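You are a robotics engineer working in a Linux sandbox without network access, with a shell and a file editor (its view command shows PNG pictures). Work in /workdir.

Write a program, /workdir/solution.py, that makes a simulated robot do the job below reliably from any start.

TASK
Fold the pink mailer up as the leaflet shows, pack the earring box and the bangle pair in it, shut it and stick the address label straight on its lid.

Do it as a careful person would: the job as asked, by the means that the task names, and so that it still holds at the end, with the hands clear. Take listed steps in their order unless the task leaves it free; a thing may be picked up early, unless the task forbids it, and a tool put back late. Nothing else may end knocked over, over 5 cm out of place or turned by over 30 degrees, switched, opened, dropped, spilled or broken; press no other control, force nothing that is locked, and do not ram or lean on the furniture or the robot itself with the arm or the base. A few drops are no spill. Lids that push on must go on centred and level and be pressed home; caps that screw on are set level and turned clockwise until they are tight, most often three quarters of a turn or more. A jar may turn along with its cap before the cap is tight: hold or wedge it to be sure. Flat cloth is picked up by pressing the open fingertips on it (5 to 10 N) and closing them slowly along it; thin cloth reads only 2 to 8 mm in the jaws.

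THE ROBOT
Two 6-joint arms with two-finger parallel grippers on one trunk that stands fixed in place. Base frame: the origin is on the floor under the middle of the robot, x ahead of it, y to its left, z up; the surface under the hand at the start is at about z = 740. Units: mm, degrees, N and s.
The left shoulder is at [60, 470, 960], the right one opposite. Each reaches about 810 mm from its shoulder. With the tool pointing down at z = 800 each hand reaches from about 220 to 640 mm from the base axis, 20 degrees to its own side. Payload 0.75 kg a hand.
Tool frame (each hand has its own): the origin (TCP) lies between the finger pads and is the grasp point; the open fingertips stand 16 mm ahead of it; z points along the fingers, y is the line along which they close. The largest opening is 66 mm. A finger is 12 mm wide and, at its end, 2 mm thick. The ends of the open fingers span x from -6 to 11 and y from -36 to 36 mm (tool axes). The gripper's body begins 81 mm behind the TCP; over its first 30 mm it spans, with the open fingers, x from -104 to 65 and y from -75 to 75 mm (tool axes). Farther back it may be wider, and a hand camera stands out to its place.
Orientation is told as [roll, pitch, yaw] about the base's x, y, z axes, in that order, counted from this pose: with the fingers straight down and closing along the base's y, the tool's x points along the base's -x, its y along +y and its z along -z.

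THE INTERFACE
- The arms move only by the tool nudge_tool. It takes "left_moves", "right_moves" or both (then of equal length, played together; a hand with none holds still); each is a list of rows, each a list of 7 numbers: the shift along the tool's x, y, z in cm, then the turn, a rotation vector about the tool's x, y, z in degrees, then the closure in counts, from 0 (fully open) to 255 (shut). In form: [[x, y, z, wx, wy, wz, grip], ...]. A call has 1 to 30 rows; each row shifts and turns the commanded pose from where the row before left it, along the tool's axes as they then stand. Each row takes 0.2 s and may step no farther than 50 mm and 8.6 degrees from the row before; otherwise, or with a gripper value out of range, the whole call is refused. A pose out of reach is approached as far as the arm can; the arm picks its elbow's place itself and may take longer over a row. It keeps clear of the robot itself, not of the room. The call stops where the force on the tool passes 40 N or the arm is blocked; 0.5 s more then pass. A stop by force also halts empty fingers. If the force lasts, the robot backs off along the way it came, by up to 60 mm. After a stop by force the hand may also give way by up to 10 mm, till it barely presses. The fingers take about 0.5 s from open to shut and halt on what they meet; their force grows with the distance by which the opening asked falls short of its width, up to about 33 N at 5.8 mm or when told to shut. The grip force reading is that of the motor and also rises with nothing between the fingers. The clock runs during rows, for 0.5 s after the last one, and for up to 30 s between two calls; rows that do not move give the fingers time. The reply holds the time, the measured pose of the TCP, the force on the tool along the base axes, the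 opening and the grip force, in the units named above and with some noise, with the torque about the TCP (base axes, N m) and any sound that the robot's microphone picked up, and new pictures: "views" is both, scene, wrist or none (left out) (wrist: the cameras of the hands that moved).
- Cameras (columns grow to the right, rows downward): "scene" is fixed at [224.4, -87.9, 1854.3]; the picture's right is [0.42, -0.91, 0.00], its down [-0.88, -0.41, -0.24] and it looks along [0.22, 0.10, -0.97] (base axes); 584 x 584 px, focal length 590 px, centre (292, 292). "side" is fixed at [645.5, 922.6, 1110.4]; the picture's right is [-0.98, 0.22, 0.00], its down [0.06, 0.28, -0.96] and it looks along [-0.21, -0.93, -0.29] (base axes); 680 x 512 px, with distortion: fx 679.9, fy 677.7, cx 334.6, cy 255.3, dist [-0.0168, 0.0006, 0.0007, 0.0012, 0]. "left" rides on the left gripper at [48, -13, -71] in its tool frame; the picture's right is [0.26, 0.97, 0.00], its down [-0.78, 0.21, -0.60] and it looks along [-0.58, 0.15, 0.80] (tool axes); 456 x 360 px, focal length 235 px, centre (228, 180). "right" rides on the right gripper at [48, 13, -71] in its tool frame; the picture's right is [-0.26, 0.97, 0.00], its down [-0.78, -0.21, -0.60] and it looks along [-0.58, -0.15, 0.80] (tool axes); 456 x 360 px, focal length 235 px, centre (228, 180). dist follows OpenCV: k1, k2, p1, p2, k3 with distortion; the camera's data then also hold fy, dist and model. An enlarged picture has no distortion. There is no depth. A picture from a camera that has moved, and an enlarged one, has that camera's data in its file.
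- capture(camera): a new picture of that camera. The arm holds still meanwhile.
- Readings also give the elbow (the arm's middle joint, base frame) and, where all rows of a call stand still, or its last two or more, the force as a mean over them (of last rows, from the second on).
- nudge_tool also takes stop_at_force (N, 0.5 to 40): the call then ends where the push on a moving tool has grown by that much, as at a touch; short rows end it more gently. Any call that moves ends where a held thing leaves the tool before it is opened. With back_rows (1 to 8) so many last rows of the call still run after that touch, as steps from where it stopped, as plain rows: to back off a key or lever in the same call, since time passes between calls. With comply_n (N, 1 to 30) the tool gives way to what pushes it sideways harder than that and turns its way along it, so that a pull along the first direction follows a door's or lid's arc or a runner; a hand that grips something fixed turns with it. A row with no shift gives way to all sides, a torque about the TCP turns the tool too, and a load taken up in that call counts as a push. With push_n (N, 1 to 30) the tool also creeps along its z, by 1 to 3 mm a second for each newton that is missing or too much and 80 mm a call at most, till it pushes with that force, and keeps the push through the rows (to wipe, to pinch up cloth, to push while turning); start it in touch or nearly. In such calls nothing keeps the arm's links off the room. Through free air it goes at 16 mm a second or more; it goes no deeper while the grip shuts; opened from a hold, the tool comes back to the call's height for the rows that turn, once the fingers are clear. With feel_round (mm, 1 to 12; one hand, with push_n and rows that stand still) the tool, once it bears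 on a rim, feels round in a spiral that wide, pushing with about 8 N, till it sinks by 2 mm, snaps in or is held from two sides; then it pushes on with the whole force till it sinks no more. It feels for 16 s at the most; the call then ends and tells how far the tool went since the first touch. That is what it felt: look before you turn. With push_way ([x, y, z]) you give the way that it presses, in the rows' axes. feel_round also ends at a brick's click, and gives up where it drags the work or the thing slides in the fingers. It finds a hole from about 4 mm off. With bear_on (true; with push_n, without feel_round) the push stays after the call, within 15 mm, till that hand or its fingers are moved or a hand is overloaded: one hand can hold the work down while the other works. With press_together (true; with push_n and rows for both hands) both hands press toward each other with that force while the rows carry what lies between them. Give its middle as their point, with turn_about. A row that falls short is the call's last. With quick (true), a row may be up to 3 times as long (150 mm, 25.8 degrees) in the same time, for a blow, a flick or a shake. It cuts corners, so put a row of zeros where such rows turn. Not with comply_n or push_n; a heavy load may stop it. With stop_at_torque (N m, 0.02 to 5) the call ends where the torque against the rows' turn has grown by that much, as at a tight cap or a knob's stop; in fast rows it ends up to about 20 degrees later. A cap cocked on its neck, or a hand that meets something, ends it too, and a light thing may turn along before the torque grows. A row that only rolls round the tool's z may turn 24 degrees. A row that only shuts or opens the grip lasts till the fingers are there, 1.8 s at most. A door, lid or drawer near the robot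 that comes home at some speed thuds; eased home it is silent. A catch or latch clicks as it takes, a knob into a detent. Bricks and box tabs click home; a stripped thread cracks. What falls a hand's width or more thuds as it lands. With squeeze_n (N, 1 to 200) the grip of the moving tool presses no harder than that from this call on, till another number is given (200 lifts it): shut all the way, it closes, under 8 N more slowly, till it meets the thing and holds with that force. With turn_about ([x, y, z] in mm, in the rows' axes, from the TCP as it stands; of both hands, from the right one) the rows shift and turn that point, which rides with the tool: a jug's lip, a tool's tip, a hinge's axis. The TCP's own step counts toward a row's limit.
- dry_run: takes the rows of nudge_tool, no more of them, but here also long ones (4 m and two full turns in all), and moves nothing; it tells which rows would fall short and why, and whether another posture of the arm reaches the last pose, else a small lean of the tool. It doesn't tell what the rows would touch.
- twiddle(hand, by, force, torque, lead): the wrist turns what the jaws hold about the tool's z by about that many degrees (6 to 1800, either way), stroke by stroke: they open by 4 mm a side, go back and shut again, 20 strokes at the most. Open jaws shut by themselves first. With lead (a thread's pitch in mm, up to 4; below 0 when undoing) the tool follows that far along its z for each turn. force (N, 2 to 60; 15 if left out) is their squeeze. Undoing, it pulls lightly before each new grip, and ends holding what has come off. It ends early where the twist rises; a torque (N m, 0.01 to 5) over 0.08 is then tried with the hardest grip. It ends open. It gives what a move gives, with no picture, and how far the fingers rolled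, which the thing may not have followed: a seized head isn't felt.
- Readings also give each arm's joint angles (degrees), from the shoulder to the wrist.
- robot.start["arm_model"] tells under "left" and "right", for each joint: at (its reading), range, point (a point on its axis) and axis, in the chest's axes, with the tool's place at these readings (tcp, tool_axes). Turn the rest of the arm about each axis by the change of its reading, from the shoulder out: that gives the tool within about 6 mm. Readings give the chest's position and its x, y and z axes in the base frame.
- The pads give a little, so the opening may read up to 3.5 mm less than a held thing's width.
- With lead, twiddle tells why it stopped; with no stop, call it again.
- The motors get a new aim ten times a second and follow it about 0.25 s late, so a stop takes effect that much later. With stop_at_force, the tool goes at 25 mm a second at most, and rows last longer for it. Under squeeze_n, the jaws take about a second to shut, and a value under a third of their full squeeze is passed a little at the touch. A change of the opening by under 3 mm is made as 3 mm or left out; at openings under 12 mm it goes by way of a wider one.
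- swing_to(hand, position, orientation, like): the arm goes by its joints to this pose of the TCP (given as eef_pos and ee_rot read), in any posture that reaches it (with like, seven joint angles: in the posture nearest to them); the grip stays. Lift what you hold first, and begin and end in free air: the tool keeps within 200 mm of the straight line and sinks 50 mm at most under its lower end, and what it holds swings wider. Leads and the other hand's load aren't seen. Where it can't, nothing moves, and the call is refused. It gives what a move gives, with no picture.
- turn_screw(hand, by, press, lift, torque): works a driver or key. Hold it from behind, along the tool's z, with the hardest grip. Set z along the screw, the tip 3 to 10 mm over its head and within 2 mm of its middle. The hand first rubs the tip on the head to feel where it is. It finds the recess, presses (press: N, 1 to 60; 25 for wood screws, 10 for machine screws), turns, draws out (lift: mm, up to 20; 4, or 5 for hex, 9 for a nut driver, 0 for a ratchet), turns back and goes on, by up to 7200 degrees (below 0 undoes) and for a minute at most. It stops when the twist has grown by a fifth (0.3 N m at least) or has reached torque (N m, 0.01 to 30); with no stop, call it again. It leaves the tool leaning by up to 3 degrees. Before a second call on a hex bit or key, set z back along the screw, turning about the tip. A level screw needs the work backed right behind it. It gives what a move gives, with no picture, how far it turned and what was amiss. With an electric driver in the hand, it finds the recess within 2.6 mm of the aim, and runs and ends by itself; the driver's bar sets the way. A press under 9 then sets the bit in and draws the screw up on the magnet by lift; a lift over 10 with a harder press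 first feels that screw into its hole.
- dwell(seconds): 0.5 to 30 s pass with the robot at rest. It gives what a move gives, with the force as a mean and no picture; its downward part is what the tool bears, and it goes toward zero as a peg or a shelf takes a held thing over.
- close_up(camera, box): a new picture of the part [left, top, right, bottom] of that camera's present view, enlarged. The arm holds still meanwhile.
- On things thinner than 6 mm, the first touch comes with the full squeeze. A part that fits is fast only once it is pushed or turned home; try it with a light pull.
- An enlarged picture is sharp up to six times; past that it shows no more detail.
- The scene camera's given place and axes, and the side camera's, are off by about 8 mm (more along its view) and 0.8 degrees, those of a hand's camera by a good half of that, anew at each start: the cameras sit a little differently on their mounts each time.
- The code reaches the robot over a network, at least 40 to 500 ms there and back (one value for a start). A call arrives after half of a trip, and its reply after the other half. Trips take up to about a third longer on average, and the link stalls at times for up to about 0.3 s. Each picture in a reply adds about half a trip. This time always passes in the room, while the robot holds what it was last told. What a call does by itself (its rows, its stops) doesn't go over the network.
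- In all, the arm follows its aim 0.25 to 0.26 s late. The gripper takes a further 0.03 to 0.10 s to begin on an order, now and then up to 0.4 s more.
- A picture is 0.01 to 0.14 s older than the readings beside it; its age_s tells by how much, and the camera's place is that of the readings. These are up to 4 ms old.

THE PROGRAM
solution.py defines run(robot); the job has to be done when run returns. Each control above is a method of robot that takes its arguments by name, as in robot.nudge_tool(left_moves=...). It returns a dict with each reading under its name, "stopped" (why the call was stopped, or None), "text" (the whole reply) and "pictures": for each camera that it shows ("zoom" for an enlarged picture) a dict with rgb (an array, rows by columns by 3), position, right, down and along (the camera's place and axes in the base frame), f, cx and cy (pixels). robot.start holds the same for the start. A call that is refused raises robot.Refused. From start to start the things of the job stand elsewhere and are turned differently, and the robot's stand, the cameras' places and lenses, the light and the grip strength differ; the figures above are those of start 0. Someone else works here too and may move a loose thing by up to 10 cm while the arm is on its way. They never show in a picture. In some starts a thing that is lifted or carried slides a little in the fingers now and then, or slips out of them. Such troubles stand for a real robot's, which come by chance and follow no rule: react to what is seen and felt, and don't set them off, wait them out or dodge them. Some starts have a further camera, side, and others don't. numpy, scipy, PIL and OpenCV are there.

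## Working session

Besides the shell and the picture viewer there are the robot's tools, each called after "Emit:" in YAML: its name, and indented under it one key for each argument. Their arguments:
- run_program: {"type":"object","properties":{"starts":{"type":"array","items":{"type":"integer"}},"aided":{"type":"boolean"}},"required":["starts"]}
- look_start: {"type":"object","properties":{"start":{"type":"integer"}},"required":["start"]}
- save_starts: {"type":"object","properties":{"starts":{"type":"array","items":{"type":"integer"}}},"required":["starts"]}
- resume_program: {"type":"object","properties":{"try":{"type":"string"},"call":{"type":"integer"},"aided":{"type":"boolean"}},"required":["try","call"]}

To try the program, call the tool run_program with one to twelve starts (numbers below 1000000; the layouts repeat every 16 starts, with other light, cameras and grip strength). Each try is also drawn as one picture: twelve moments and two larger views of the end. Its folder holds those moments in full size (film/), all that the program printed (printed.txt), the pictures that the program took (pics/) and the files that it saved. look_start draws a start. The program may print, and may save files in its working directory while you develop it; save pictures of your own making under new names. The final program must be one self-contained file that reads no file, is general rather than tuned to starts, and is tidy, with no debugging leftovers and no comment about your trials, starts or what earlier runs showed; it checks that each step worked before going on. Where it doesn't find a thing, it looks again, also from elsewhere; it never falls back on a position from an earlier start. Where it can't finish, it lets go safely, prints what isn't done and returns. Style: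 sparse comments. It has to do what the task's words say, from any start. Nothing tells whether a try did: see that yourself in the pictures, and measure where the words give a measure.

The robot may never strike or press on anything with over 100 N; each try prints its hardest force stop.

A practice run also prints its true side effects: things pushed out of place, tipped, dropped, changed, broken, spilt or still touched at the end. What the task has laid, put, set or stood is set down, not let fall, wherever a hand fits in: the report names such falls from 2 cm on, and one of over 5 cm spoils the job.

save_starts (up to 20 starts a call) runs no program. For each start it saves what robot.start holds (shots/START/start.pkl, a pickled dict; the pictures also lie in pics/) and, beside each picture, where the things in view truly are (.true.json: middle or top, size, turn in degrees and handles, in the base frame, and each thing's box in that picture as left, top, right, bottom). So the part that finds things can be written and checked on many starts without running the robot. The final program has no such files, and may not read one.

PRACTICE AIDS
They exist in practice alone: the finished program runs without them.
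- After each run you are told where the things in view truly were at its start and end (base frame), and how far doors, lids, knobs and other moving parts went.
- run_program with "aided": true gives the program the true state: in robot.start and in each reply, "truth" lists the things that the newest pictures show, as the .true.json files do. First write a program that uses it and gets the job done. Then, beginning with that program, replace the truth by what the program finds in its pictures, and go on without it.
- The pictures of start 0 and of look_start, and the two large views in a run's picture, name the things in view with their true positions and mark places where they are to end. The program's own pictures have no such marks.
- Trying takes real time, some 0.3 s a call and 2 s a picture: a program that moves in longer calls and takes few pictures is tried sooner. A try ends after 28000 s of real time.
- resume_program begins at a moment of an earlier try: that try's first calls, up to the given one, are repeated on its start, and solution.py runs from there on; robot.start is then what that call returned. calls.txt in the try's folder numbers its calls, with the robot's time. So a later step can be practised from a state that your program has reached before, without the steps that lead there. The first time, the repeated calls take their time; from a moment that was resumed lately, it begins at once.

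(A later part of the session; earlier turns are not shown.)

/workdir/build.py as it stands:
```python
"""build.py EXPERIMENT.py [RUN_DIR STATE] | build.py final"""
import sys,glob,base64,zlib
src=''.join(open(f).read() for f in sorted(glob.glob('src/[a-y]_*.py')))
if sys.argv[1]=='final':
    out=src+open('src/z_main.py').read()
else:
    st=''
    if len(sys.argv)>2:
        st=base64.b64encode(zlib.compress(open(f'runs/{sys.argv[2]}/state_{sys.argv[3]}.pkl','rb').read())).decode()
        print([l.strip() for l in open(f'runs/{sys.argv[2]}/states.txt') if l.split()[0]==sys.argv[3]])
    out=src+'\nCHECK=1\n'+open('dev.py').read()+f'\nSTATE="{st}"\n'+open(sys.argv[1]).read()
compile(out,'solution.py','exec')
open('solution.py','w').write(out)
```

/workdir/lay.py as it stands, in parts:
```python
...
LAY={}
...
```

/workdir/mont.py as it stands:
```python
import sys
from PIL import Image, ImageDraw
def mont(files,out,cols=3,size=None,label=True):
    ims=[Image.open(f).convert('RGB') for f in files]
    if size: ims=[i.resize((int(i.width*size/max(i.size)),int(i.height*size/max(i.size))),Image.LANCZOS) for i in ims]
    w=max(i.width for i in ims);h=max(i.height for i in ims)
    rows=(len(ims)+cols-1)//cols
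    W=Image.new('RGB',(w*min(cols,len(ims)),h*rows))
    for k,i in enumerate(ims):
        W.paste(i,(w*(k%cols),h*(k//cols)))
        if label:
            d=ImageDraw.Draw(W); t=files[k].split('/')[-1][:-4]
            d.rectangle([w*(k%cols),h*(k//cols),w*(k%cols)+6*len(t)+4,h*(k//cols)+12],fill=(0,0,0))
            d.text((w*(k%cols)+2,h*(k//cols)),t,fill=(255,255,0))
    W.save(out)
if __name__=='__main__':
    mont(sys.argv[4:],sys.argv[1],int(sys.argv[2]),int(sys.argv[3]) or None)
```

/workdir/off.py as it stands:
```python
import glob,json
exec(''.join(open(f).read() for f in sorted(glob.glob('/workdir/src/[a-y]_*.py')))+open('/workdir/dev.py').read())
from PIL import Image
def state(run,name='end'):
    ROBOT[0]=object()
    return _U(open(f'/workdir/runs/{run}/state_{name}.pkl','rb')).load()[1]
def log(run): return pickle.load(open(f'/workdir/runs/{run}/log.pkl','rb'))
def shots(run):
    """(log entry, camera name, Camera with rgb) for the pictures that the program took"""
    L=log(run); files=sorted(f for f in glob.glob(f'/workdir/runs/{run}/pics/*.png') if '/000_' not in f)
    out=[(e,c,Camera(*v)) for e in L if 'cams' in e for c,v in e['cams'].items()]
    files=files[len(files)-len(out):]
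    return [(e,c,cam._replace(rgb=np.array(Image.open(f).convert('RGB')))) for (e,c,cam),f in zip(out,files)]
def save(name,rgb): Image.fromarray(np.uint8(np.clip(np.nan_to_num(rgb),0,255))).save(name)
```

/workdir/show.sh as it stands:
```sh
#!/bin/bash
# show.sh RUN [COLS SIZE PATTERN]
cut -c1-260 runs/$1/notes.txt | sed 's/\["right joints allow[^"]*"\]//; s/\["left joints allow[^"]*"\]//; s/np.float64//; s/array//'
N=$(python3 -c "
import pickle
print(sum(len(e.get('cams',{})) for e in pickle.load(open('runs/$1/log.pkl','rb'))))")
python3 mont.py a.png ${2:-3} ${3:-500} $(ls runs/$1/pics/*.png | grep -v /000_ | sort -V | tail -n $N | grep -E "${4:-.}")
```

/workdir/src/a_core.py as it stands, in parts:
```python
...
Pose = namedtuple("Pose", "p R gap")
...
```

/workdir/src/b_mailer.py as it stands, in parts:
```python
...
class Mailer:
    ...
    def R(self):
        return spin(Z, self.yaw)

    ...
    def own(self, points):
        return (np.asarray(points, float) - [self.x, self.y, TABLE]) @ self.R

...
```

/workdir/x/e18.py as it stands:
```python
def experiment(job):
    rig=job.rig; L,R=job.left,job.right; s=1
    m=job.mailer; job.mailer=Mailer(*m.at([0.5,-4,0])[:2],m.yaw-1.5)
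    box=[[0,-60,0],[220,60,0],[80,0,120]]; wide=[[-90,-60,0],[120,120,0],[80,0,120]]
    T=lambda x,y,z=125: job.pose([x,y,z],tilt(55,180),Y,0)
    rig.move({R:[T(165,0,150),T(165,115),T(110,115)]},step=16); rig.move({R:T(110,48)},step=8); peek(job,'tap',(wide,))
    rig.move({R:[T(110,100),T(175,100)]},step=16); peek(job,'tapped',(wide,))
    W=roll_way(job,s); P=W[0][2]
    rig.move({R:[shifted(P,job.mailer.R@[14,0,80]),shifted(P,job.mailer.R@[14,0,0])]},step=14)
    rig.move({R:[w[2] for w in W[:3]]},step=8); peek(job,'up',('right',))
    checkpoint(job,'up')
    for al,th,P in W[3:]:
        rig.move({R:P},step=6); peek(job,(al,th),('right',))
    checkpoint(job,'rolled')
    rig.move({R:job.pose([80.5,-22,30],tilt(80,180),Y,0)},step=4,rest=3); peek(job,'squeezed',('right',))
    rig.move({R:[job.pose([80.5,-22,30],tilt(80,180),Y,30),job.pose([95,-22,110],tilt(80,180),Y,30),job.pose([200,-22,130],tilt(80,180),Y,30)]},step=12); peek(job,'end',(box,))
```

Emit:
resume_program:
  try: "029_start3"
  call: 175
  aided: true

```text
start 3: the program ran to its end; ended at 345 s after 28 calls; force stops 0; side effects: mailer front is still touched; picture: runs/030_start3/film.png
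truly, at the start (base frame, mm): pink mailer middle [362.0, 34.0, 741.0], turned -92.0 degrees; earring box middle [585.0, 383.0, 760.0], turned -49.0 degrees; pink mailer inside top [366.0, 33.0, 743.0], turned -92.0 degrees; bangle pair middle [499.0, 322.0, 761.0], turned -55.0 degrees; address label middle [447.0, -332.0, 815.0], turned -85.0 degrees; pink mailer left inner wall middle [369.0, 217.0, 741.0], turned to -0.0 degrees (shut 90.0, open 0.0); pink mailer left wall top middle [368.0, 183.0, 741.0], turned to -0.0 degrees (shut 90.0, open 0.0); pink mailer left outer wall middle [366.0, 148.0, 741.0], turned to -0.0 degrees (shut 90.0, open 0.0); pink mailer left front ear middle [284.0, 139.0, 741.0], turned to -0.0 degrees (shut 90.0, open 0.0); pink mailer left back ear middle [447.0, 133.0, 741.0], turned to 0.0 degrees (shut 90.0, open 0.0); pink mailer left lid wing middle [530.0, 122.0, 741.0], turned to 0.0 degrees (shut 90.0, open 0.0); pink mailer front wall middle [279.0, 37.0, 741.0], turned to 0.0 degrees (shut 90.0, open 0.0); pink mailer right front ear middle [277.0, -66.0, 741.0], turned to -0.0 degrees (shut 90.0, open 0.0); pink mailer back wall middle [445.0, 30.0, 741.0], turned to -0.0 degrees (shut 90.0, open 0.0); order board middle [540.0, 351.0, 745.0], turned -55.0 degrees; pink mailer right outer wall middle [358.0, -81.0, 741.0], turned to -0.0 degrees (shut 90.0, open 0.0)
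truly, at the end (base frame, mm): pink mailer middle [373.0, 27.0, 741.0], turned -93.0 degrees; earring box middle [585.0, 383.0, 760.0], turned -49.0 degrees; pink mailer inside top [377.0, 27.0, 743.0], turned -93.0 degrees; bangle pair middle [499.0, 322.0, 761.0], turned -55.0 degrees; address label middle [447.0, -332.0, 815.0], turned -85.0 degrees; pink mailer front wall middle [322.0, 30.0, 773.0], turned to 89.9 degrees (shut 90.0, open 0.0); pink mailer left front ear middle [323.0, 132.0, 772.0], turned to -10.7 degrees (shut 90.0, open 0.0); pink mailer left outer wall middle [379.0, 142.0, 742.0], turned to 0.8 degrees (shut 90.0, open 0.0); pink mailer right inner wall middle [364.0, -141.0, 790.0], turned to 24.7 degrees (shut 90.0, open 0.0); pink mailer back wall middle [428.0, 24.0, 773.0], turned to 83.2 degrees (shut 90.0, open 0.0); pink mailer left back ear middle [437.0, 126.0, 771.0], turned to -8.6 degrees (shut 90.0, open 0.0); pink mailer left wall top middle [381.0, 177.0, 742.0], turned to 0.5 degrees (shut 90.0, open 0.0); pink mailer right front ear middle [340.0, -55.0, 772.0], turned to 80.9 degrees (shut 90.0, open 0.0); pink mailer right wall top middle [366.0, -118.0, 767.0], turned to 0.5 degrees (shut 90.0, open 0.0); pink mailer lid middle [437.0, 24.0, 854.0], turned to 1.4 degrees (shut 90.0, open 0.0); pink mailer left lid wing middle [441.0, 119.0, 854.0], turned to 1.1 degrees (shut 90.0, open 0.0)
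truly, parts that move: pink mailer left inner wall turns from 90 (shut) to 0 (open) degrees: -0 at the start, -0 to 0.1 on the way, 0.1 at the end; pink mailer left wall top turns from 90 (shut) to 0 (open) degrees: -0 at the start, -0 to 2 on the way, 0.5 at the end; pink mailer left outer wall turns from 90 (shut) to 0 (open) degrees: -0 at the start, -0.1 to 2.8 on the way, 0.8 at the end; pink mailer left front ear turns from 90 (shut) to 0 (open) degrees: -0 at the start, -10.8 to -0 on the way, -10.7 at the end; pink mailer left back ear turns from 90 (shut) to 0 (open) degrees: 0 at the start, -8.7 to 0 on the way, -8.6 at the end; pink mailer left lid wing turns from 90 (shut) to 0 (open) degrees: 0 at the start, 0 to 1.2 on the way, 1.1 at the end; pink mailer front wall turns from 90 (shut) to 0 (open) degrees: 0 at the start, 0 to 90.3 on the way, 89.9 at the end; pink mailer right front ear turns from 90 (shut) to 0 (open) degrees: -0 at the start, -0 to 90.8 on the way, 80.9 at the end
```

```bash
cd /workdir; ./show.sh 030_start3 5 320
```

```text
177 tap L [-35.7 -52.4 38.3] miss [5.7 2.9 9.9] w 1.9 F [0 0 11] | R [111.1 52. 128.3] miss [1.1 4. 3.3] w 0.0 F [-3 4 0] 
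178  truth: B=89 F=90 Lbe=-9 Lfe=-11 Lw=1 lid=5 Rbe=73 Ri=25 Rw=8 | [-0.4 6.2 2. ] 1 0
179 tapped R [173.1 99.5 127.3] miss [-1.9 -0.5 2.3] w 0.0 F [-1 3 -1] 
180  truth: B=83 F=90 Lbe=-9 Lfe=-11 Lw=1 lid=1 Rfe=76 Ri=25 Rw=1 | [-0.4 6.2 1. ] 1 0
182 up R [137.1 -22.4 94. ] miss [0.6 -0.4 0.8] w 65.9 F [2 -1 1] 
183  truth: B=83 F=90 Lbe=-9 Lfe=-11 Rbe=73 Rfe=76 Ri=25 Rw=1 Ro=15 | [-1.4 6.2 1. ] 1 0
184 (88, 35) R [99.9 -22.1 92.7] miss [1.5 -0.1 0.9] w 65.9 F [3 -2 0] 
185  truth: B=83 F=90 Lbe=-9 Lfe=-11 Rbe=73 Rfe=76 Ri=25 Rw=1 Ro=15 | [-1.4 6.2 1. ] 1 0
186 (90, 55) R [85.7 -23.4 82.2] miss [1.1 -1.4 0.7] w 65.9 F [3 -2 0] 
187  truth: B=83 F=90 Lbe=-9 Lfe=-11 Rbe=73 Rfe=76 Ri=25 Rw=1 Ro=15 | [-1.4 6.2 1. ] 1 0
188 (90, 75) R [77.5 -22.9 69.9] miss [-0.6 -0.9 1.3] w 65.9 F [0 0 2] 
189  truth: B=83 F=90 Lfe=-11 lid=1 Rbe=73 Rfe=76 Ri=25 Rw=1 Ro=15 | [-1.4 6.2 1. ] 1 0
190 (90, 92) R [67.9 -22. 62.5] miss [0.8 -0. 1.6] w 50.8 F [3 -2 1] 
191  truth: B=83 F=90 Lfe=-11 lid=1 Rbe=73 Rfe=77 Ri=25 Rw=1 Ro=16 | [-1.4 6.2 1. ] 1 0
192 (90, 112) R [66.6 -22. 50.2] miss [1.4 0. 0.4] w 44.3 F [3 -2 1] 
193  truth: B=83 F=90 Lfe=-11 lid=1 Rbe=73 Rfe=83 Ri=25 Rw=1 Ro=22 | [-1.4 6.2 2. ] 1 0
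194 (90, 130) R [68.7 -21.9 41.6] miss [1.5 0.1 1.2] w 38.2 F [3 -2 0] 
195  truth: B=83 F=90 Lbe=-9 Lfe=-11 Rbe=73 Rfe=84 Ri=25 Rw=1 Ro=22 | [-1.4 6.2 2. ] 1 0
196 (90, 148) R [71.7 -21.9 34.2] miss [1. 0.1 1. ] w 30.2 F [3 -2 0] 
197  truth: B=83 F=90 Lbe=-9 Lfe=-11 Rbe=73 Rfe=84 Ri=25 Rw=1 Ro=22 | [-1.4 6.2 2. ] 1 0
198 (90, 165) R [75.8 -21.9 29.5] miss [0.4 0.1 1.4] w 20.6 F [4 -1 1] 
199  truth: B=83 F=90 Lbe=-9 Lfe=-11 Rbe=73 Rfe=85 Ri=25 Rw=1 Ro=22 | [-1.4 6.2 2. ] 1 0
200 squeezed R [79.3 -22.4 29.4] miss [-1.2 -0.4 -0.6] w 4.0 F [-8 4 -1] 
201  truth: B=83 F=90 Lbe=-9 Lfe=-11 Rbe=73 Rfe=91 Ri=25 Rw=1 Ro=22 | [-1.4 6.2 2. ] 1 0
202 end R [198.5 -22.8 131.5] miss [-1.5 -0.8 1.5] w 30.0 F [-2 1 -1] 
203  truth: B=83 F=90 Lbe=-9 Lfe=-11 Lw=1 lid=1 Rfe=81 Ri=25 | [-1.4 6.2 1. ] 1 0
```

View /workdir/a.png

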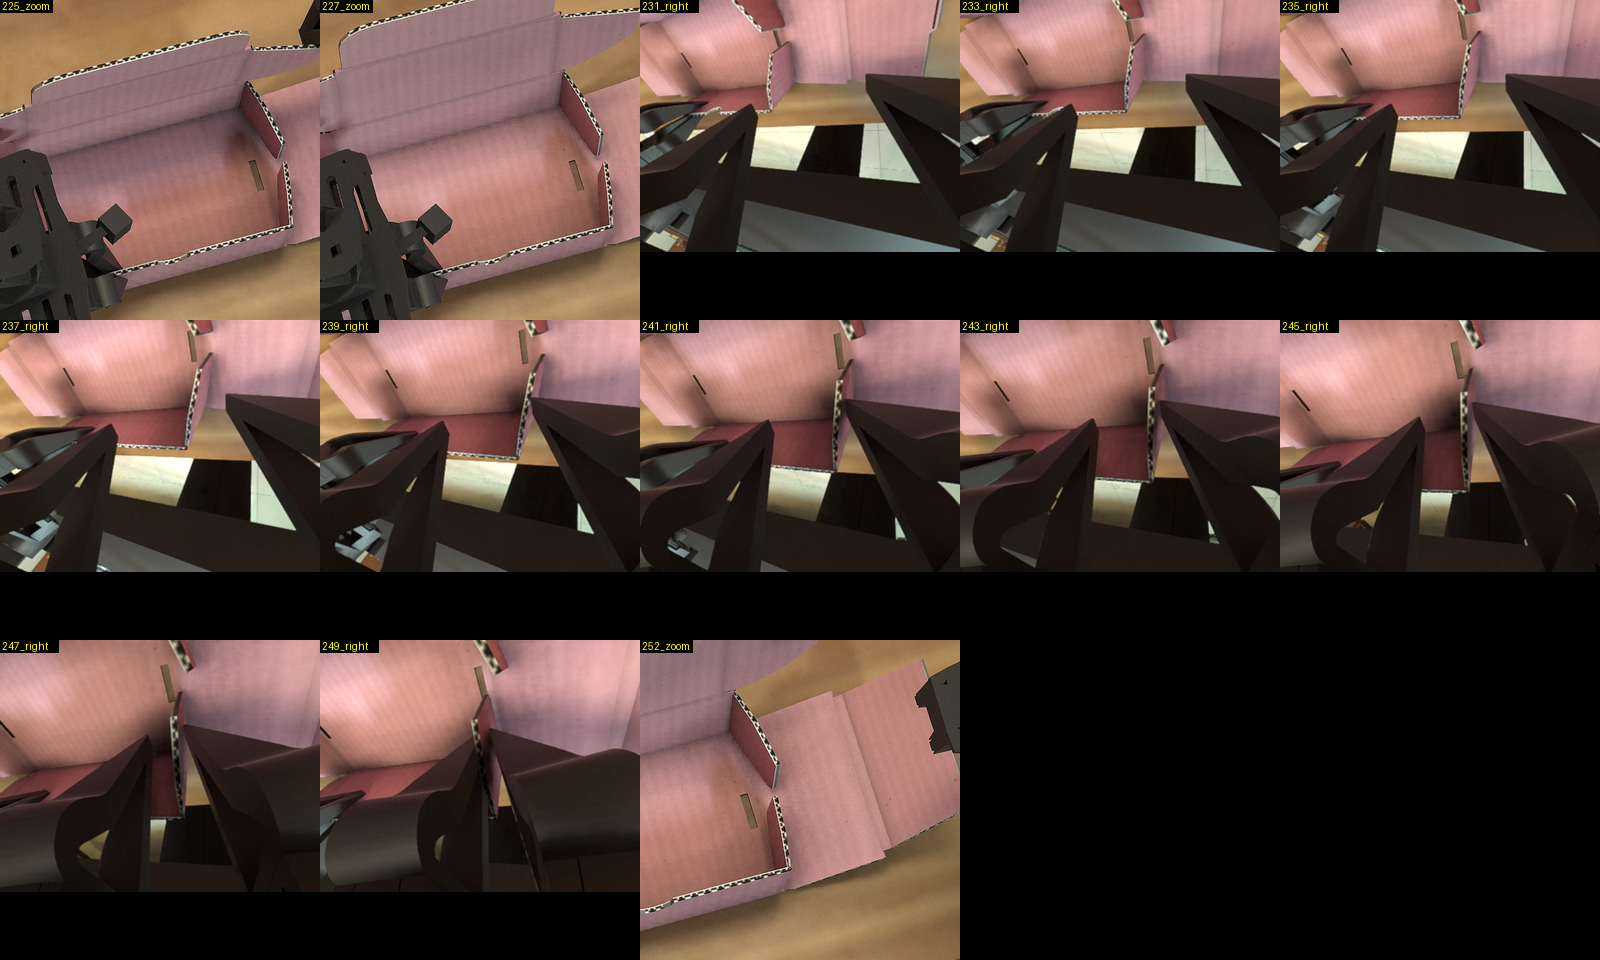

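```bash
cd /workdir; cat > t1.py <<'E'
from off import *
job=state('030_start3')
for e in log('030_start3')[:8]:
    h=Pose(*e['here']['right']); print(e['n'],e['name'],job.mailer.own(h.p),h.gap,job.mailer.R.T@h.R[:,2]*100,len(e['args'].get('right_moves',[])),[ (t['name'][12:],t.get('now')) for t in (e['reply'].get('truth') or {}).get('things',[]) if 'right' in t['name'] and 'wall' in t['name']] if e['cams'] else '')
E
python3 t1.py 2>&1 | tail -12
```

```text
176 nudge_tool [110.  112.6 126.7] 0.0 [-57.6   0.1 -81.8] 17 
177 nudge_tool [111.1  52.  128.3] 0.0 [-58.    0.6 -81.5] 9 
Traceback (most recent call last):
  File "/workdir/t1.py", line 4, in <module>
    h=Pose(*e['here']['right']); print(e['n'],e['name'],job.mailer.own(h.p),h.gap,job.mailer.R.T@h.R[:,2]*100,len(e['args'].get('right_moves',[])),[ (t['name'][12:],t.get('now')) for t in (e['reply'].get('truth') or {}).get('things',[]) if 'right' in t['name'] and 'wall' in t['name']] if e['cams'] else '')
                                                                                                                                                                                            ^^^^^^^^^^^^^^^^^^^^^^^^^^^^^^^^^^^
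AttributeError: 'list' object has no attribute 'get'
```

```bash
cd /workdir; cat > t1.py <<'E'
from off import *
job=state('030_start3')
for e in log('030_start3')[:9]:
    h=Pose(*e['here']['right']); print(e['n'],e['name'],job.mailer.own(h.p),h.gap,len(e['args'].get('right_moves',[])),[ (t['name'][12:],t.get('now')) for t in e['reply'].get('truth') or [] if 'right' in t['name'] and 'wall' in t['name']] if e['cams'] else '')
for al,th,P in [(0,0,Pose(*log('030_start3')[5]['goal']['right']))]: print(job.mailer.own(P.p))
E
python3 t1.py 2>&1 | tail -12; grep -n "def roll_way\|def side_point\|def side_pose" x/h.py; ls runs/030_start3/film | head -20
```

```text
176 nudge_tool [110.  112.6 126.7] 0.0 17 
177 nudge_tool [111.1  52.  128.3] 0.0 9 
178 close_up [111.1  52.  128.3] 0.0 0 [('right inner wall', 25.1)]
179 nudge_tool [173.1  99.5 127.3] 0.0 9 
180 close_up [173.1  99.5 127.3] 0.0 0 [('right inner wall', 25.1)]
181 nudge_tool [231.6 -22.3  50.9] 65.9 16 
182 nudge_tool [137.1 -22.4  94. ] 65.9 15 
183 capture [137.1 -22.4  94. ] 65.9 0 [('right inner wall', 24.7), ('right wall top', 0.5), ('right outer wall', 14.6)]
184 nudge_tool [ 99.9 -22.1  92.7] 65.9 7 
[233.1 -22.   48. ]
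85:def side_point(al, th, r, off=1.45):
87:def side_pose(job, s, tip, e, gap, y=-22, thick=2.4, lean=0):
104:def side_point(al, th, r, off=1.45):
116:def roll_way(job, s, r=36):
126:def roll_way(job, s, r=38):
00_276s.png
01_276s.png
02_291s.png
03_291s.png
04_309s.png
05_309s.png
06_326s.png
07_326s.png
08_345s.png
09_345s.png
10_345s.png
11_345s.png
```

```bash
cd /workdir; python3 mont.py a.png 4 400 runs/030_start3/film/0[0246]*.png; tail -32 runs/030_start3/calls.txt | cut -c1-100 | head -14
```

```text
172 305.7 s nudge_tool
173 305.9 s close_up
174 309.2 s nudge_tool
175 309.4 s close_up
176 313.5 s nudge_tool
177 316.0 s nudge_tool
178 316.1 s close_up
179 318.6 s nudge_tool
180 318.8 s close_up
181 322.7 s nudge_tool
182 326.4 s nudge_tool
183 326.6 s capture
184 328.7 s nudge_tool
185 328.9 s capture
```

View /workdir/a.png

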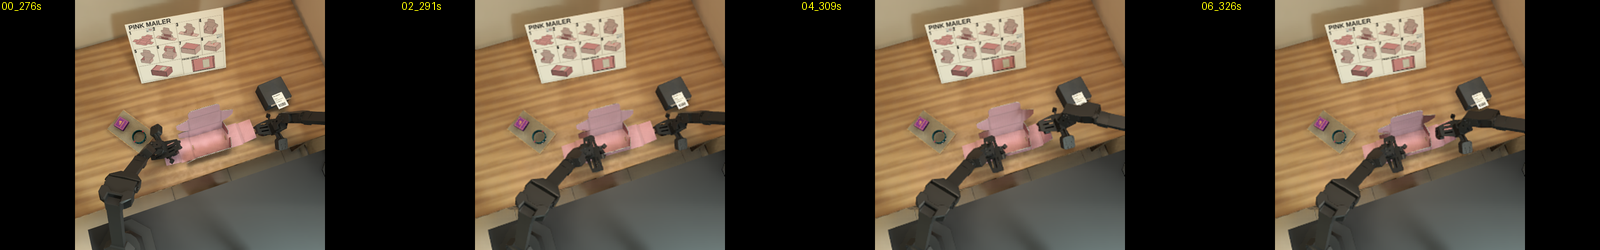

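```bash
cd /workdir; grep -v "T(1\|^    T=" x/e18.py > x/e19.py; cat x/h.py x/e19.py > x/_.py; python3 build.py x/_.py 029_start3 raised
```

```text
['raised 175']
```

Emit:
resume_program:
  try: "029_start3"
  call: 175
  aided: true

```text
start 3: the program ran to its end; ended at 336 s after 23 calls; force stops 0; side effects: mailer front is still touched; picture: runs/031_start3/film.png
truly, at the start (base frame, mm): pink mailer middle [362.0, 34.0, 741.0], turned -92.0 degrees; earring box middle [585.0, 383.0, 760.0], turned -49.0 degrees; pink mailer inside top [366.0, 33.0, 743.0], turned -92.0 degrees; bangle pair middle [499.0, 322.0, 761.0], turned -55.0 degrees; address label middle [447.0, -332.0, 815.0], turned -85.0 degrees; pink mailer left inner wall middle [369.0, 217.0, 741.0], turned to -0.0 degrees (shut 90.0, open 0.0); pink mailer left wall top middle [368.0, 183.0, 741.0], turned to -0.0 degrees (shut 90.0, open 0.0); pink mailer left outer wall middle [366.0, 148.0, 741.0], turned to -0.0 degrees (shut 90.0, open 0.0); pink mailer left front ear middle [284.0, 139.0, 741.0], turned to -0.0 degrees (shut 90.0, open 0.0); pink mailer left back ear middle [447.0, 133.0, 741.0], turned to 0.0 degrees (shut 90.0, open 0.0); pink mailer left lid wing middle [530.0, 122.0, 741.0], turned to 0.0 degrees (shut 90.0, open 0.0); pink mailer front wall middle [279.0, 37.0, 741.0], turned to 0.0 degrees (shut 90.0, open 0.0); pink mailer right front ear middle [277.0, -66.0, 741.0], turned to -0.0 degrees (shut 90.0, open 0.0); pink mailer back wall middle [445.0, 30.0, 741.0], turned to -0.0 degrees (shut 90.0, open 0.0); order board middle [540.0, 351.0, 745.0], turned -55.0 degrees; pink mailer right outer wall middle [358.0, -81.0, 741.0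], turned to -0.0 degrees (shut 90.0, open 0.0)
truly, at the end (base frame, mm): pink mailer middle [373.0, 27.0, 742.0], turned -93.0 degrees; earring box middle [585.0, 383.0, 760.0], turned -49.0 degrees; pink mailer inside top [377.0, 27.0, 743.0], turned -93.0 degrees; bangle pair middle [499.0, 322.0, 761.0], turned -55.0 degrees; address label middle [447.0, -332.0, 815.0], turned -85.0 degrees; pink mailer front wall middle [322.0, 30.0, 773.0], turned to 90.0 degrees (shut 90.0, open 0.0); pink mailer left front ear middle [323.0, 132.0, 772.0], turned to -10.7 degrees (shut 90.0, open 0.0); pink mailer left outer wall middle [379.0, 142.0, 742.0], turned to 0.8 degrees (shut 90.0, open 0.0); pink mailer back wall middle [434.0, 24.0, 772.0], turned to 72.9 degrees (shut 90.0, open 0.0); pink mailer right wall top middle [366.0, -97.0, 794.0], turned to 18.2 degrees (shut 90.0, open 0.0); pink mailer right inner wall middle [368.0, -74.0, 816.0], turned to 72.0 degrees (shut 90.0, open 0.0); pink mailer left wall top middle [381.0, 177.0, 742.0], turned to 0.5 degrees (shut 90.0, open 0.0); pink mailer left back ear middle [442.0, 126.0, 769.0], turned to -8.7 degrees (shut 90.0, open 0.0); pink mailer right front ear middle [340.0, -53.0, 772.0], turned to 86.2 degrees (shut 90.0, open 0.0); pink mailer left inner wall middle [383.0, 210.0, 743.0], turned to 0.1 degrees (shut 90.0, open 0.0); pink mailer lid middle [458.0, 22.0, 850.0], turned to 0.0 degrees (shut 90.0, open 0.0)
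truly, parts that move: pink mailer left inner wall turns from 90 (shut) to 0 (open) degrees: -0 at the start, -0 to 0.1 on the way, 0.1 at the end; pink mailer left wall top turns from 90 (shut) to 0 (open) degrees: -0 at the start, -0 to 0.5 on the way, 0.5 at the end; pink mailer left outer wall turns from 90 (shut) to 0 (open) degrees: -0 at the start, -0 to 0.9 on the way, 0.8 at the end; pink mailer left front ear turns from 90 (shut) to 0 (open) degrees: -0 at the start, -10.7 to -0 on the way, -10.7 at the end; pink mailer left back ear turns from 90 (shut) to 0 (open) degrees: 0 at the start, -8.7 to 0 on the way, -8.7 at the end; pink mailer left lid wing turns from 90 (shut) to 0 (open) degrees: 0 at the start, 0 to 0 on the way, 0 at the end; pink mailer front wall turns from 90 (shut) to 0 (open) degrees: 0 at the start, 0 to 90 on the way, 90 at the end; pink mailer right front ear turns from 90 (shut) to 0 (open) degrees: -0 at the start, -0 to 90 on the way, 86.2 at the end
```

```bash
cd /workdir; ./show.sh 031_start3 4 360
```

```text
177 up L [-35.7 -52.4 38.3] miss [5.7 2.9 9.9] w 1.9 F [0 0 11] | R [139.4 -21.8 92.9] miss [2.9 0.2 -0.3] w 65.7 F [3 -1 1] 
178  truth: B=73 F=90 Lfe=-11 Rbe=79 Rfe=87 Ri=36 Ro=64 Rt=5 | [-0.4 6.2 1. ] 1 0
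179 (88, 35) R [101.1 -22.3 91.5] miss [2.6 -0.3 -0.3] w 65.7 F [4 -2 1] 
180  truth: B=73 F=90 Lfe=-11 Rbe=86 Rfe=89 Ri=40 Ro=82 Rt=7 | [-0.4 6.2 1. ] 1 0
181 (90, 55) R [84.6 -22.2 84.6] miss [0. -0.2 3.1] w 65.9 F [2 -2 2] 
182  truth: B=73 F=90 Lfe=-11 Rbe=89 Rfe=89 Ri=44 Ro=90 Rt=8 | [-1.4 6.2 1. ] 1 0
183 (90, 75) R [76.2 -22.2 72. ] miss [-1.9 -0.2 3.4] w 65.9 F [-1 0 3] 
184  truth: B=73 F=90 Lfe=-11 Rbe=90 Rfe=90 Ri=58 Ro=90 Rt=13 | [-1.4 6.2 1. ] 1 0
185 (90, 92) R [67.1 -22.4 63.5] miss [-0. -0.4 2.6] w 51.2 F [4 -2 3] 
186  truth: B=73 F=90 Lfe=-11 Rbe=90 Rfe=90 Ri=72 Ro=90 Rt=14 | [-1.4 6.2 1. ] 1 0
187 (90, 112) R [65.8 -21.5 52.6] miss [0.6 0.5 2.8] w 44.1 F [4 -1 2] 
188  truth: B=73 F=90 Lfe=-11 Rbe=90 Rfe=90 Ri=93 Ro=90 Rt=13 | [-1.4 6.2 1. ] 1 0
189 (90, 130) R [67.6 -19.9 44. ] miss [0.5 2.1 3.5] w 38.4 F [4 -1 3] 
190  truth: B=73 F=90 Lfe=-11 Rbe=90 Rfe=90 Ri=113 Ro=90 Rt=11 | [-1.4 6.2 1. ] 1 0
191 (90, 148) R [71.5 -19.1 37.6] miss [0.8 2.9 4.4] w 29.4 F [5 -1 4] 
192  truth: B=73 F=90 Lfe=-11 Rbe=90 Rfe=90 Ri=130 Ro=90 Rt=10 | [-1.4 6.2 1. ] 1 0
193 (90, 165) R [74.7 -18.7 35.5] miss [-0.7 3.3 7.4] w 21.2 F [2 0 8] 
194  truth: B=73 F=90 Lfe=-11 Rbe=90 Rfe=90 Ri=125 Ro=90 Rt=30 | [-1.4 6.2 1. ] 1 0
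195 squeezed R [77.6 -19.2 35.3] miss [-2.9 2.8 5.3] w 14.7 F [-5 3 -1] 
196  truth: B=73 F=90 Lfe=-11 Rbe=90 Rfe=90 Ri=124 Ro=90 Rt=42 | [-1.4 6.2 2. ] 1 0
197 end R [199.4 -23.6 129.4] miss [-0.6 -1.6 -0.6] w 30.4 F [-3 1 0] 
198  truth: B=73 F=90 Lbe=-9 Lfe=-11 Rfe=86 Ri=72 Rt=18 | [-1.4 6.2 2. ] 1 0
```

View /workdir/a.png

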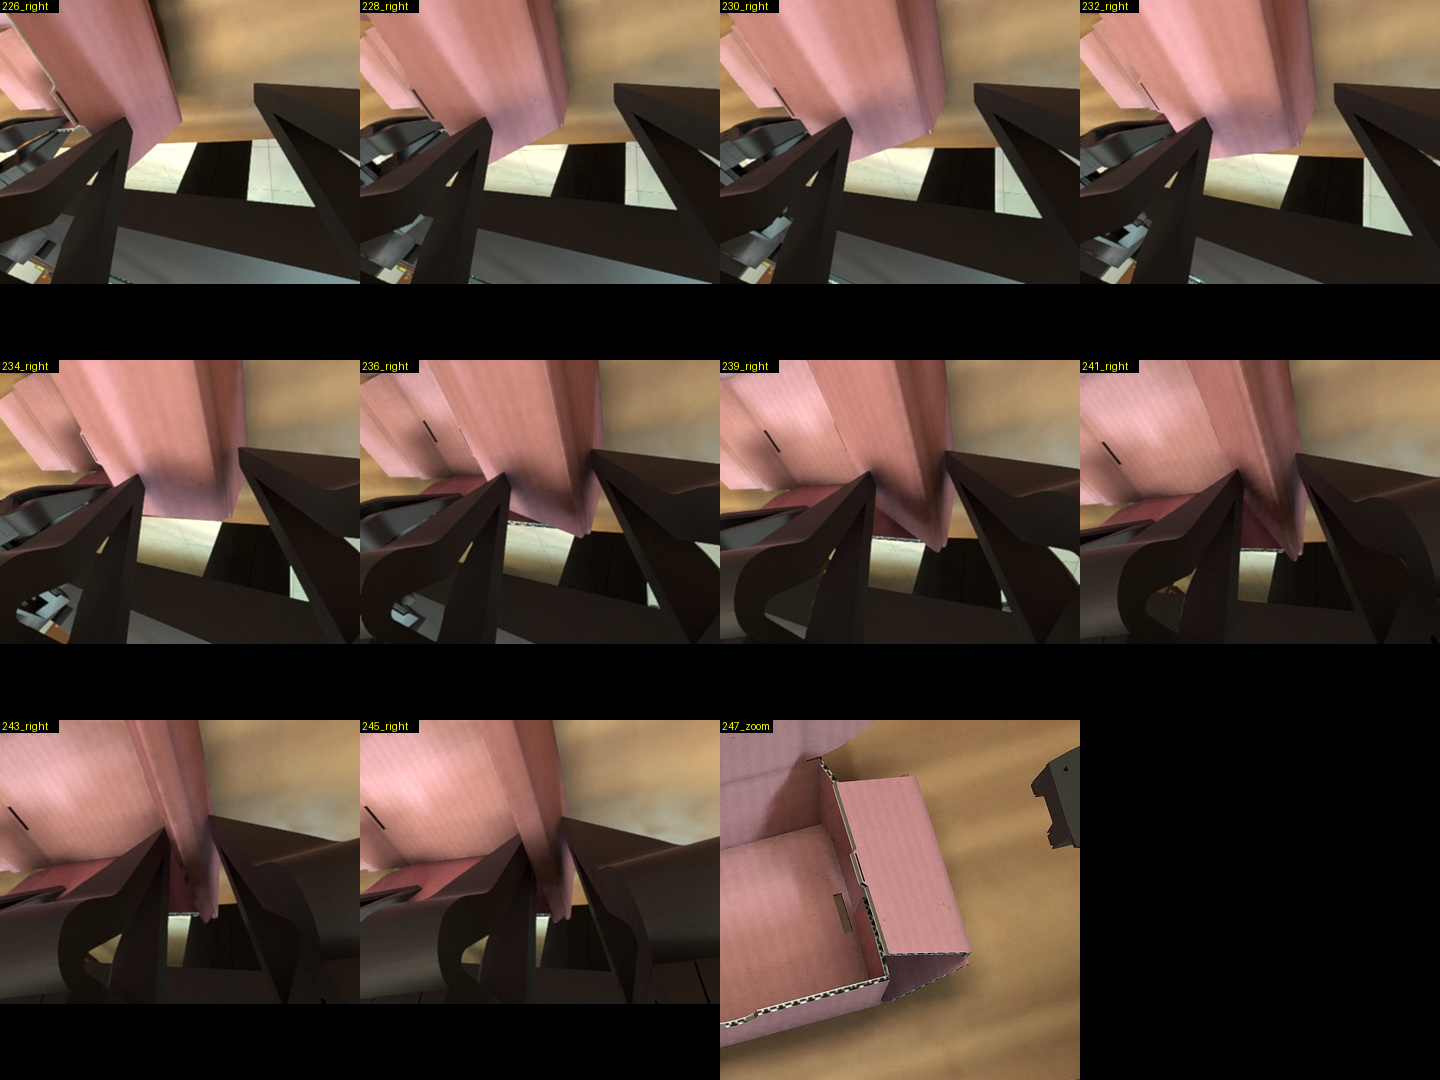

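```bash
cd /workdir; python3 lay.py; python3 - <<'E'
from lay import *
for k,t in LAY[0].items():
    if not k.startswith('pink mailer '): print(k,{a:b for a,b in t.items() if a not in ('name','box')})
E
```

```text
Counter({'earring box': 16, 'bangle pair': 16, 'address label': 16, 'order board': 8})
0 pink ma 354,76,-108 | earring 540,393,6 | bangle  540,288,0 | address 378,-346,-68 |
1 pink ma 290,32,-78 | order b 326,406,-36 | earring 358,451,-30 | bangle  297,365,-36 | address 396,-325,-67 |
2 pink ma 357,43,-62 | order b 463,369,132 | earring 422,333,138 | bangle  500,403,132 | address 389,-361,-53 |
3 pink ma 362,34,-92 | order b 540,351,-55 | earring 585,383,-49 | bangle  499,322,-55 | address 447,-332,-85 |
4 pink ma 250,-43,-66 | earring 342,339,7 | bangle  344,234,1 | address 310,-379,-73 |
5 pink ma 293,-3,-112 | earring 311,377,159 | bangle  360,470,153 | address 336,-276,-105 |
6 pink ma 260,-38,-106 | earring 307,321,67 | bangle  399,270,61 | address 345,-370,-74 |
7 pink ma 265,-50,-118 | earring 413,357,-4 | bangle  395,253,-10 | address 379,-374,-70 |
8 pink ma 308,-62,-73 | earring 494,299,-101 | bangle  394,329,-107 | address 365,-367,-56 |
9 pink ma 270,81,-93 | order b 421,367,-38 | earring 455,411,-32 | bangle  390,328,-38 | address 372,-315,-104 |
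10 pink ma 293,7,-88 | order b 408,320,112 | earring 357,300,118 | bangle  454,339,112 | address 402,-362,-100 |
11 pink ma 358,52,-80 | earring 325,413,73 | bangle  422,371,67 | address 362,-293,-72 |
12 pink ma 327,-100,-82 | order b 444,275,94 | earring 389,270,100 | bangle  494,279,94 | address 332,-434,-100 |
13 pink ma 260,-5,-116 | order b 399,383,-133 | earring 439,345,-127 | bangle  363,417,-133 | address 345,-315,-96 |
14 pink ma 236,-1,-97 | earring 434,373,-133 | bangle  365,452,-139 | address 398,-256,-89 |
15 pink ma 382,-136,-109 | order b 431,205,-121 | earring 479,177,-115 | bangle  388,230,-121 | address 429,-462,-115 |
pink mailer {'centre': [354.0, 76.0, 741.0], 'size': [166.0, 103.0, 3.0], 'yaw': -108.0, 'tilt': 0, 'foot_top_z': [740.0, 743.0]}
earring box {'centre': [540.0, 393.0, 760.0], 'size': [50.0, 50.0, 19.0], 'yaw': 6.0, 'tilt': 0, 'foot_top_z': [751.0, 770.0]}
bangle pair {'centre': [540.0, 288.0, 761.0], 'size': [63.0, 63.0, 21.0], 'yaw': 0.0, 'tilt': 0, 'foot_top_z': [751.0, 772.0]}
address label {'centre': [378.0, -346.0, 815.0], 'size': [50.0, 70.0, 0.0], 'yaw': -68.0, 'tilt': 0, 'foot_top_z': [815.0, 816.0]}
```

View /workdir/a.png

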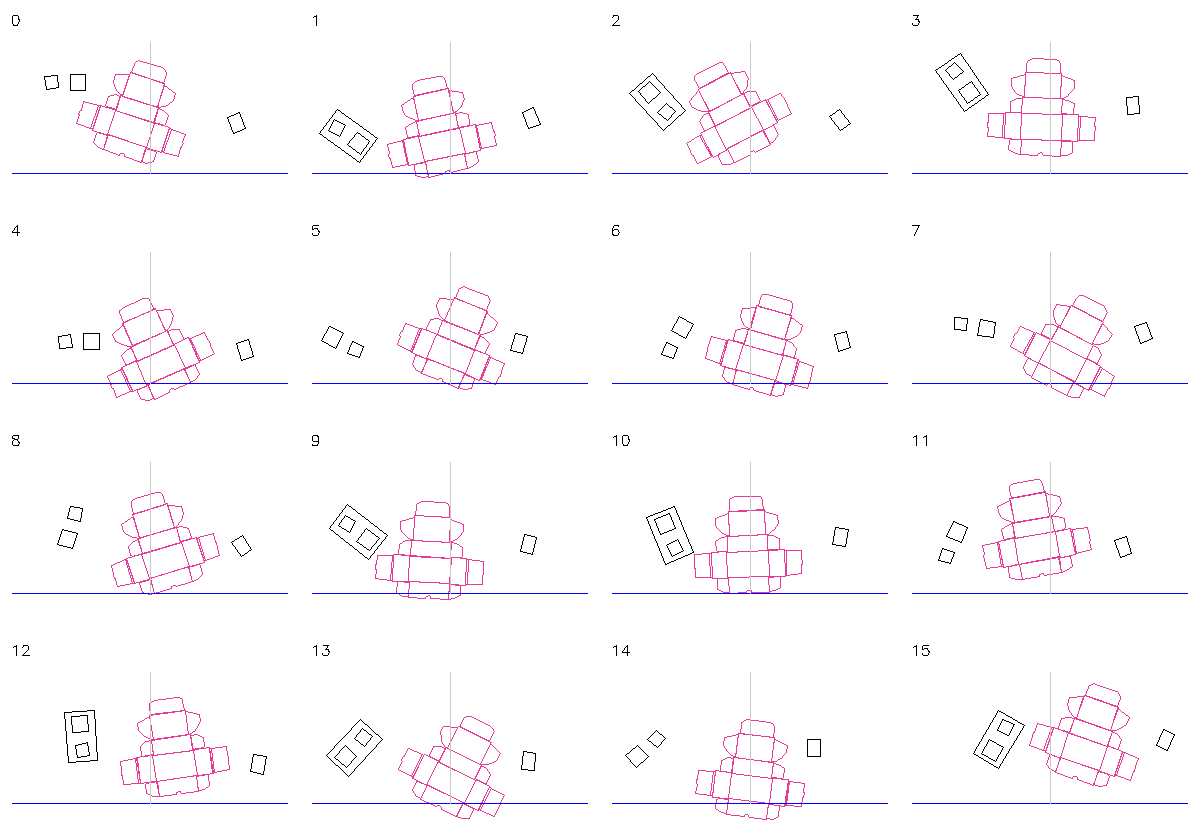

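```bash
cd /workdir; ls shots; python3 - <<'E'
import pickle,glob,numpy as np
np.set_printoptions(precision=2,suppress=True)
for f in sorted(glob.glob('shots/*/start.pkl'),key=lambda f:int(f.split('/')[1])):
    s=pickle.load(open(f,'rb')); p=s['pictures']['scene']; print(f.split('/')[1],np.round(p['position']),np.array(p['along']),round(p['f']),p['rgb'].shape[:2],'side' in s['pictures'], s['pictures']['left']['f'], np.round(s['chest position']))
E
python3 mont.py a.png 4 420 $(for i in 1 4 5 8 11 12 14 15; do cp shots/$i/pics/000_scene.png /tmp/s$i.png; echo /tmp/s$i.png; done)
```

```text
0
1
10
11
12
13
14
15
2
3
4
5
6
7
8
9
0 [ 224.  -88. 1854.] [ 0.22  0.1  -0.97] 590 (584, 584) True 234.9 [ -0.  -0. 960.]
1 [  42.  -32. 1785.] [ 0.32  0.13 -0.94] 426 (584, 584) True 234.9 [ -0.   0. 960.]
2 [  94.   97. 1824.] [ 0.33 -0.11 -0.94] 561 (584, 584) True 234.9 [  0.  -0. 960.]
3 [  96.  170. 2087.] [ 0.28 -0.09 -0.96] 705 (584, 584) True 234.9 [ -0.  -0. 960.]
4 [ 540.  159. 1774.] [-0.31 -0.18 -0.93] 531 (584, 584) True 234.9 [ -0.   0. 960.]
5 [ -51.  375. 2098.] [ 0.29 -0.24 -0.92] 734 (584, 584) True 234.9 [ -0.  -0. 960.]
6 [ 168. -146. 1798.] [ 0.14  0.17 -0.97] 549 (584, 584) True 234.9 [ -0.   0. 960.]
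7 [  49. -161. 1776.] [ 0.29  0.12 -0.95] 520 (584, 584) True 234.9 [ -0.   0. 960.]
8 [ 220.  -25. 1788.] [ 0.15  0.01 -0.99] 476 (584, 584) True 234.9 [  0.   0. 960.]
9 [  28.  103. 1771.] [ 0.33 -0.08 -0.94] 575 (584, 584) True 234.9 [ -0.   0. 960.]
10 [ 238.  -71. 1794.] [ 0.14  0.08 -0.99] 489 (584, 584) True 234.9 [ -0.   0. 960.]
11 [ 147.  282. 1780.] [ 0.12 -0.24 -0.96] 480 (584, 584) True 234.9 [  0.   0. 960.]
12 [  10.  -79. 1744.] [ 0.37  0.03 -0.93] 445 (584, 584) True 234.9 [ -0.  -0. 960.]
13 [-167.  147. 2093.] [ 0.38 -0.11 -0.92] 637 (584, 584) True 234.9 [ -0.   0. 960.]
14 [ 112.  201. 1762.] [ 0.21 -0.19 -0.96] 589 (584, 584) True 234.9 [ -0.   0. 960.]
15 [  39. -420. 2085.] [ 0.26  0.28 -0.92] 743 (584, 584) True 234.9 [ -0.   0. 960.]
```

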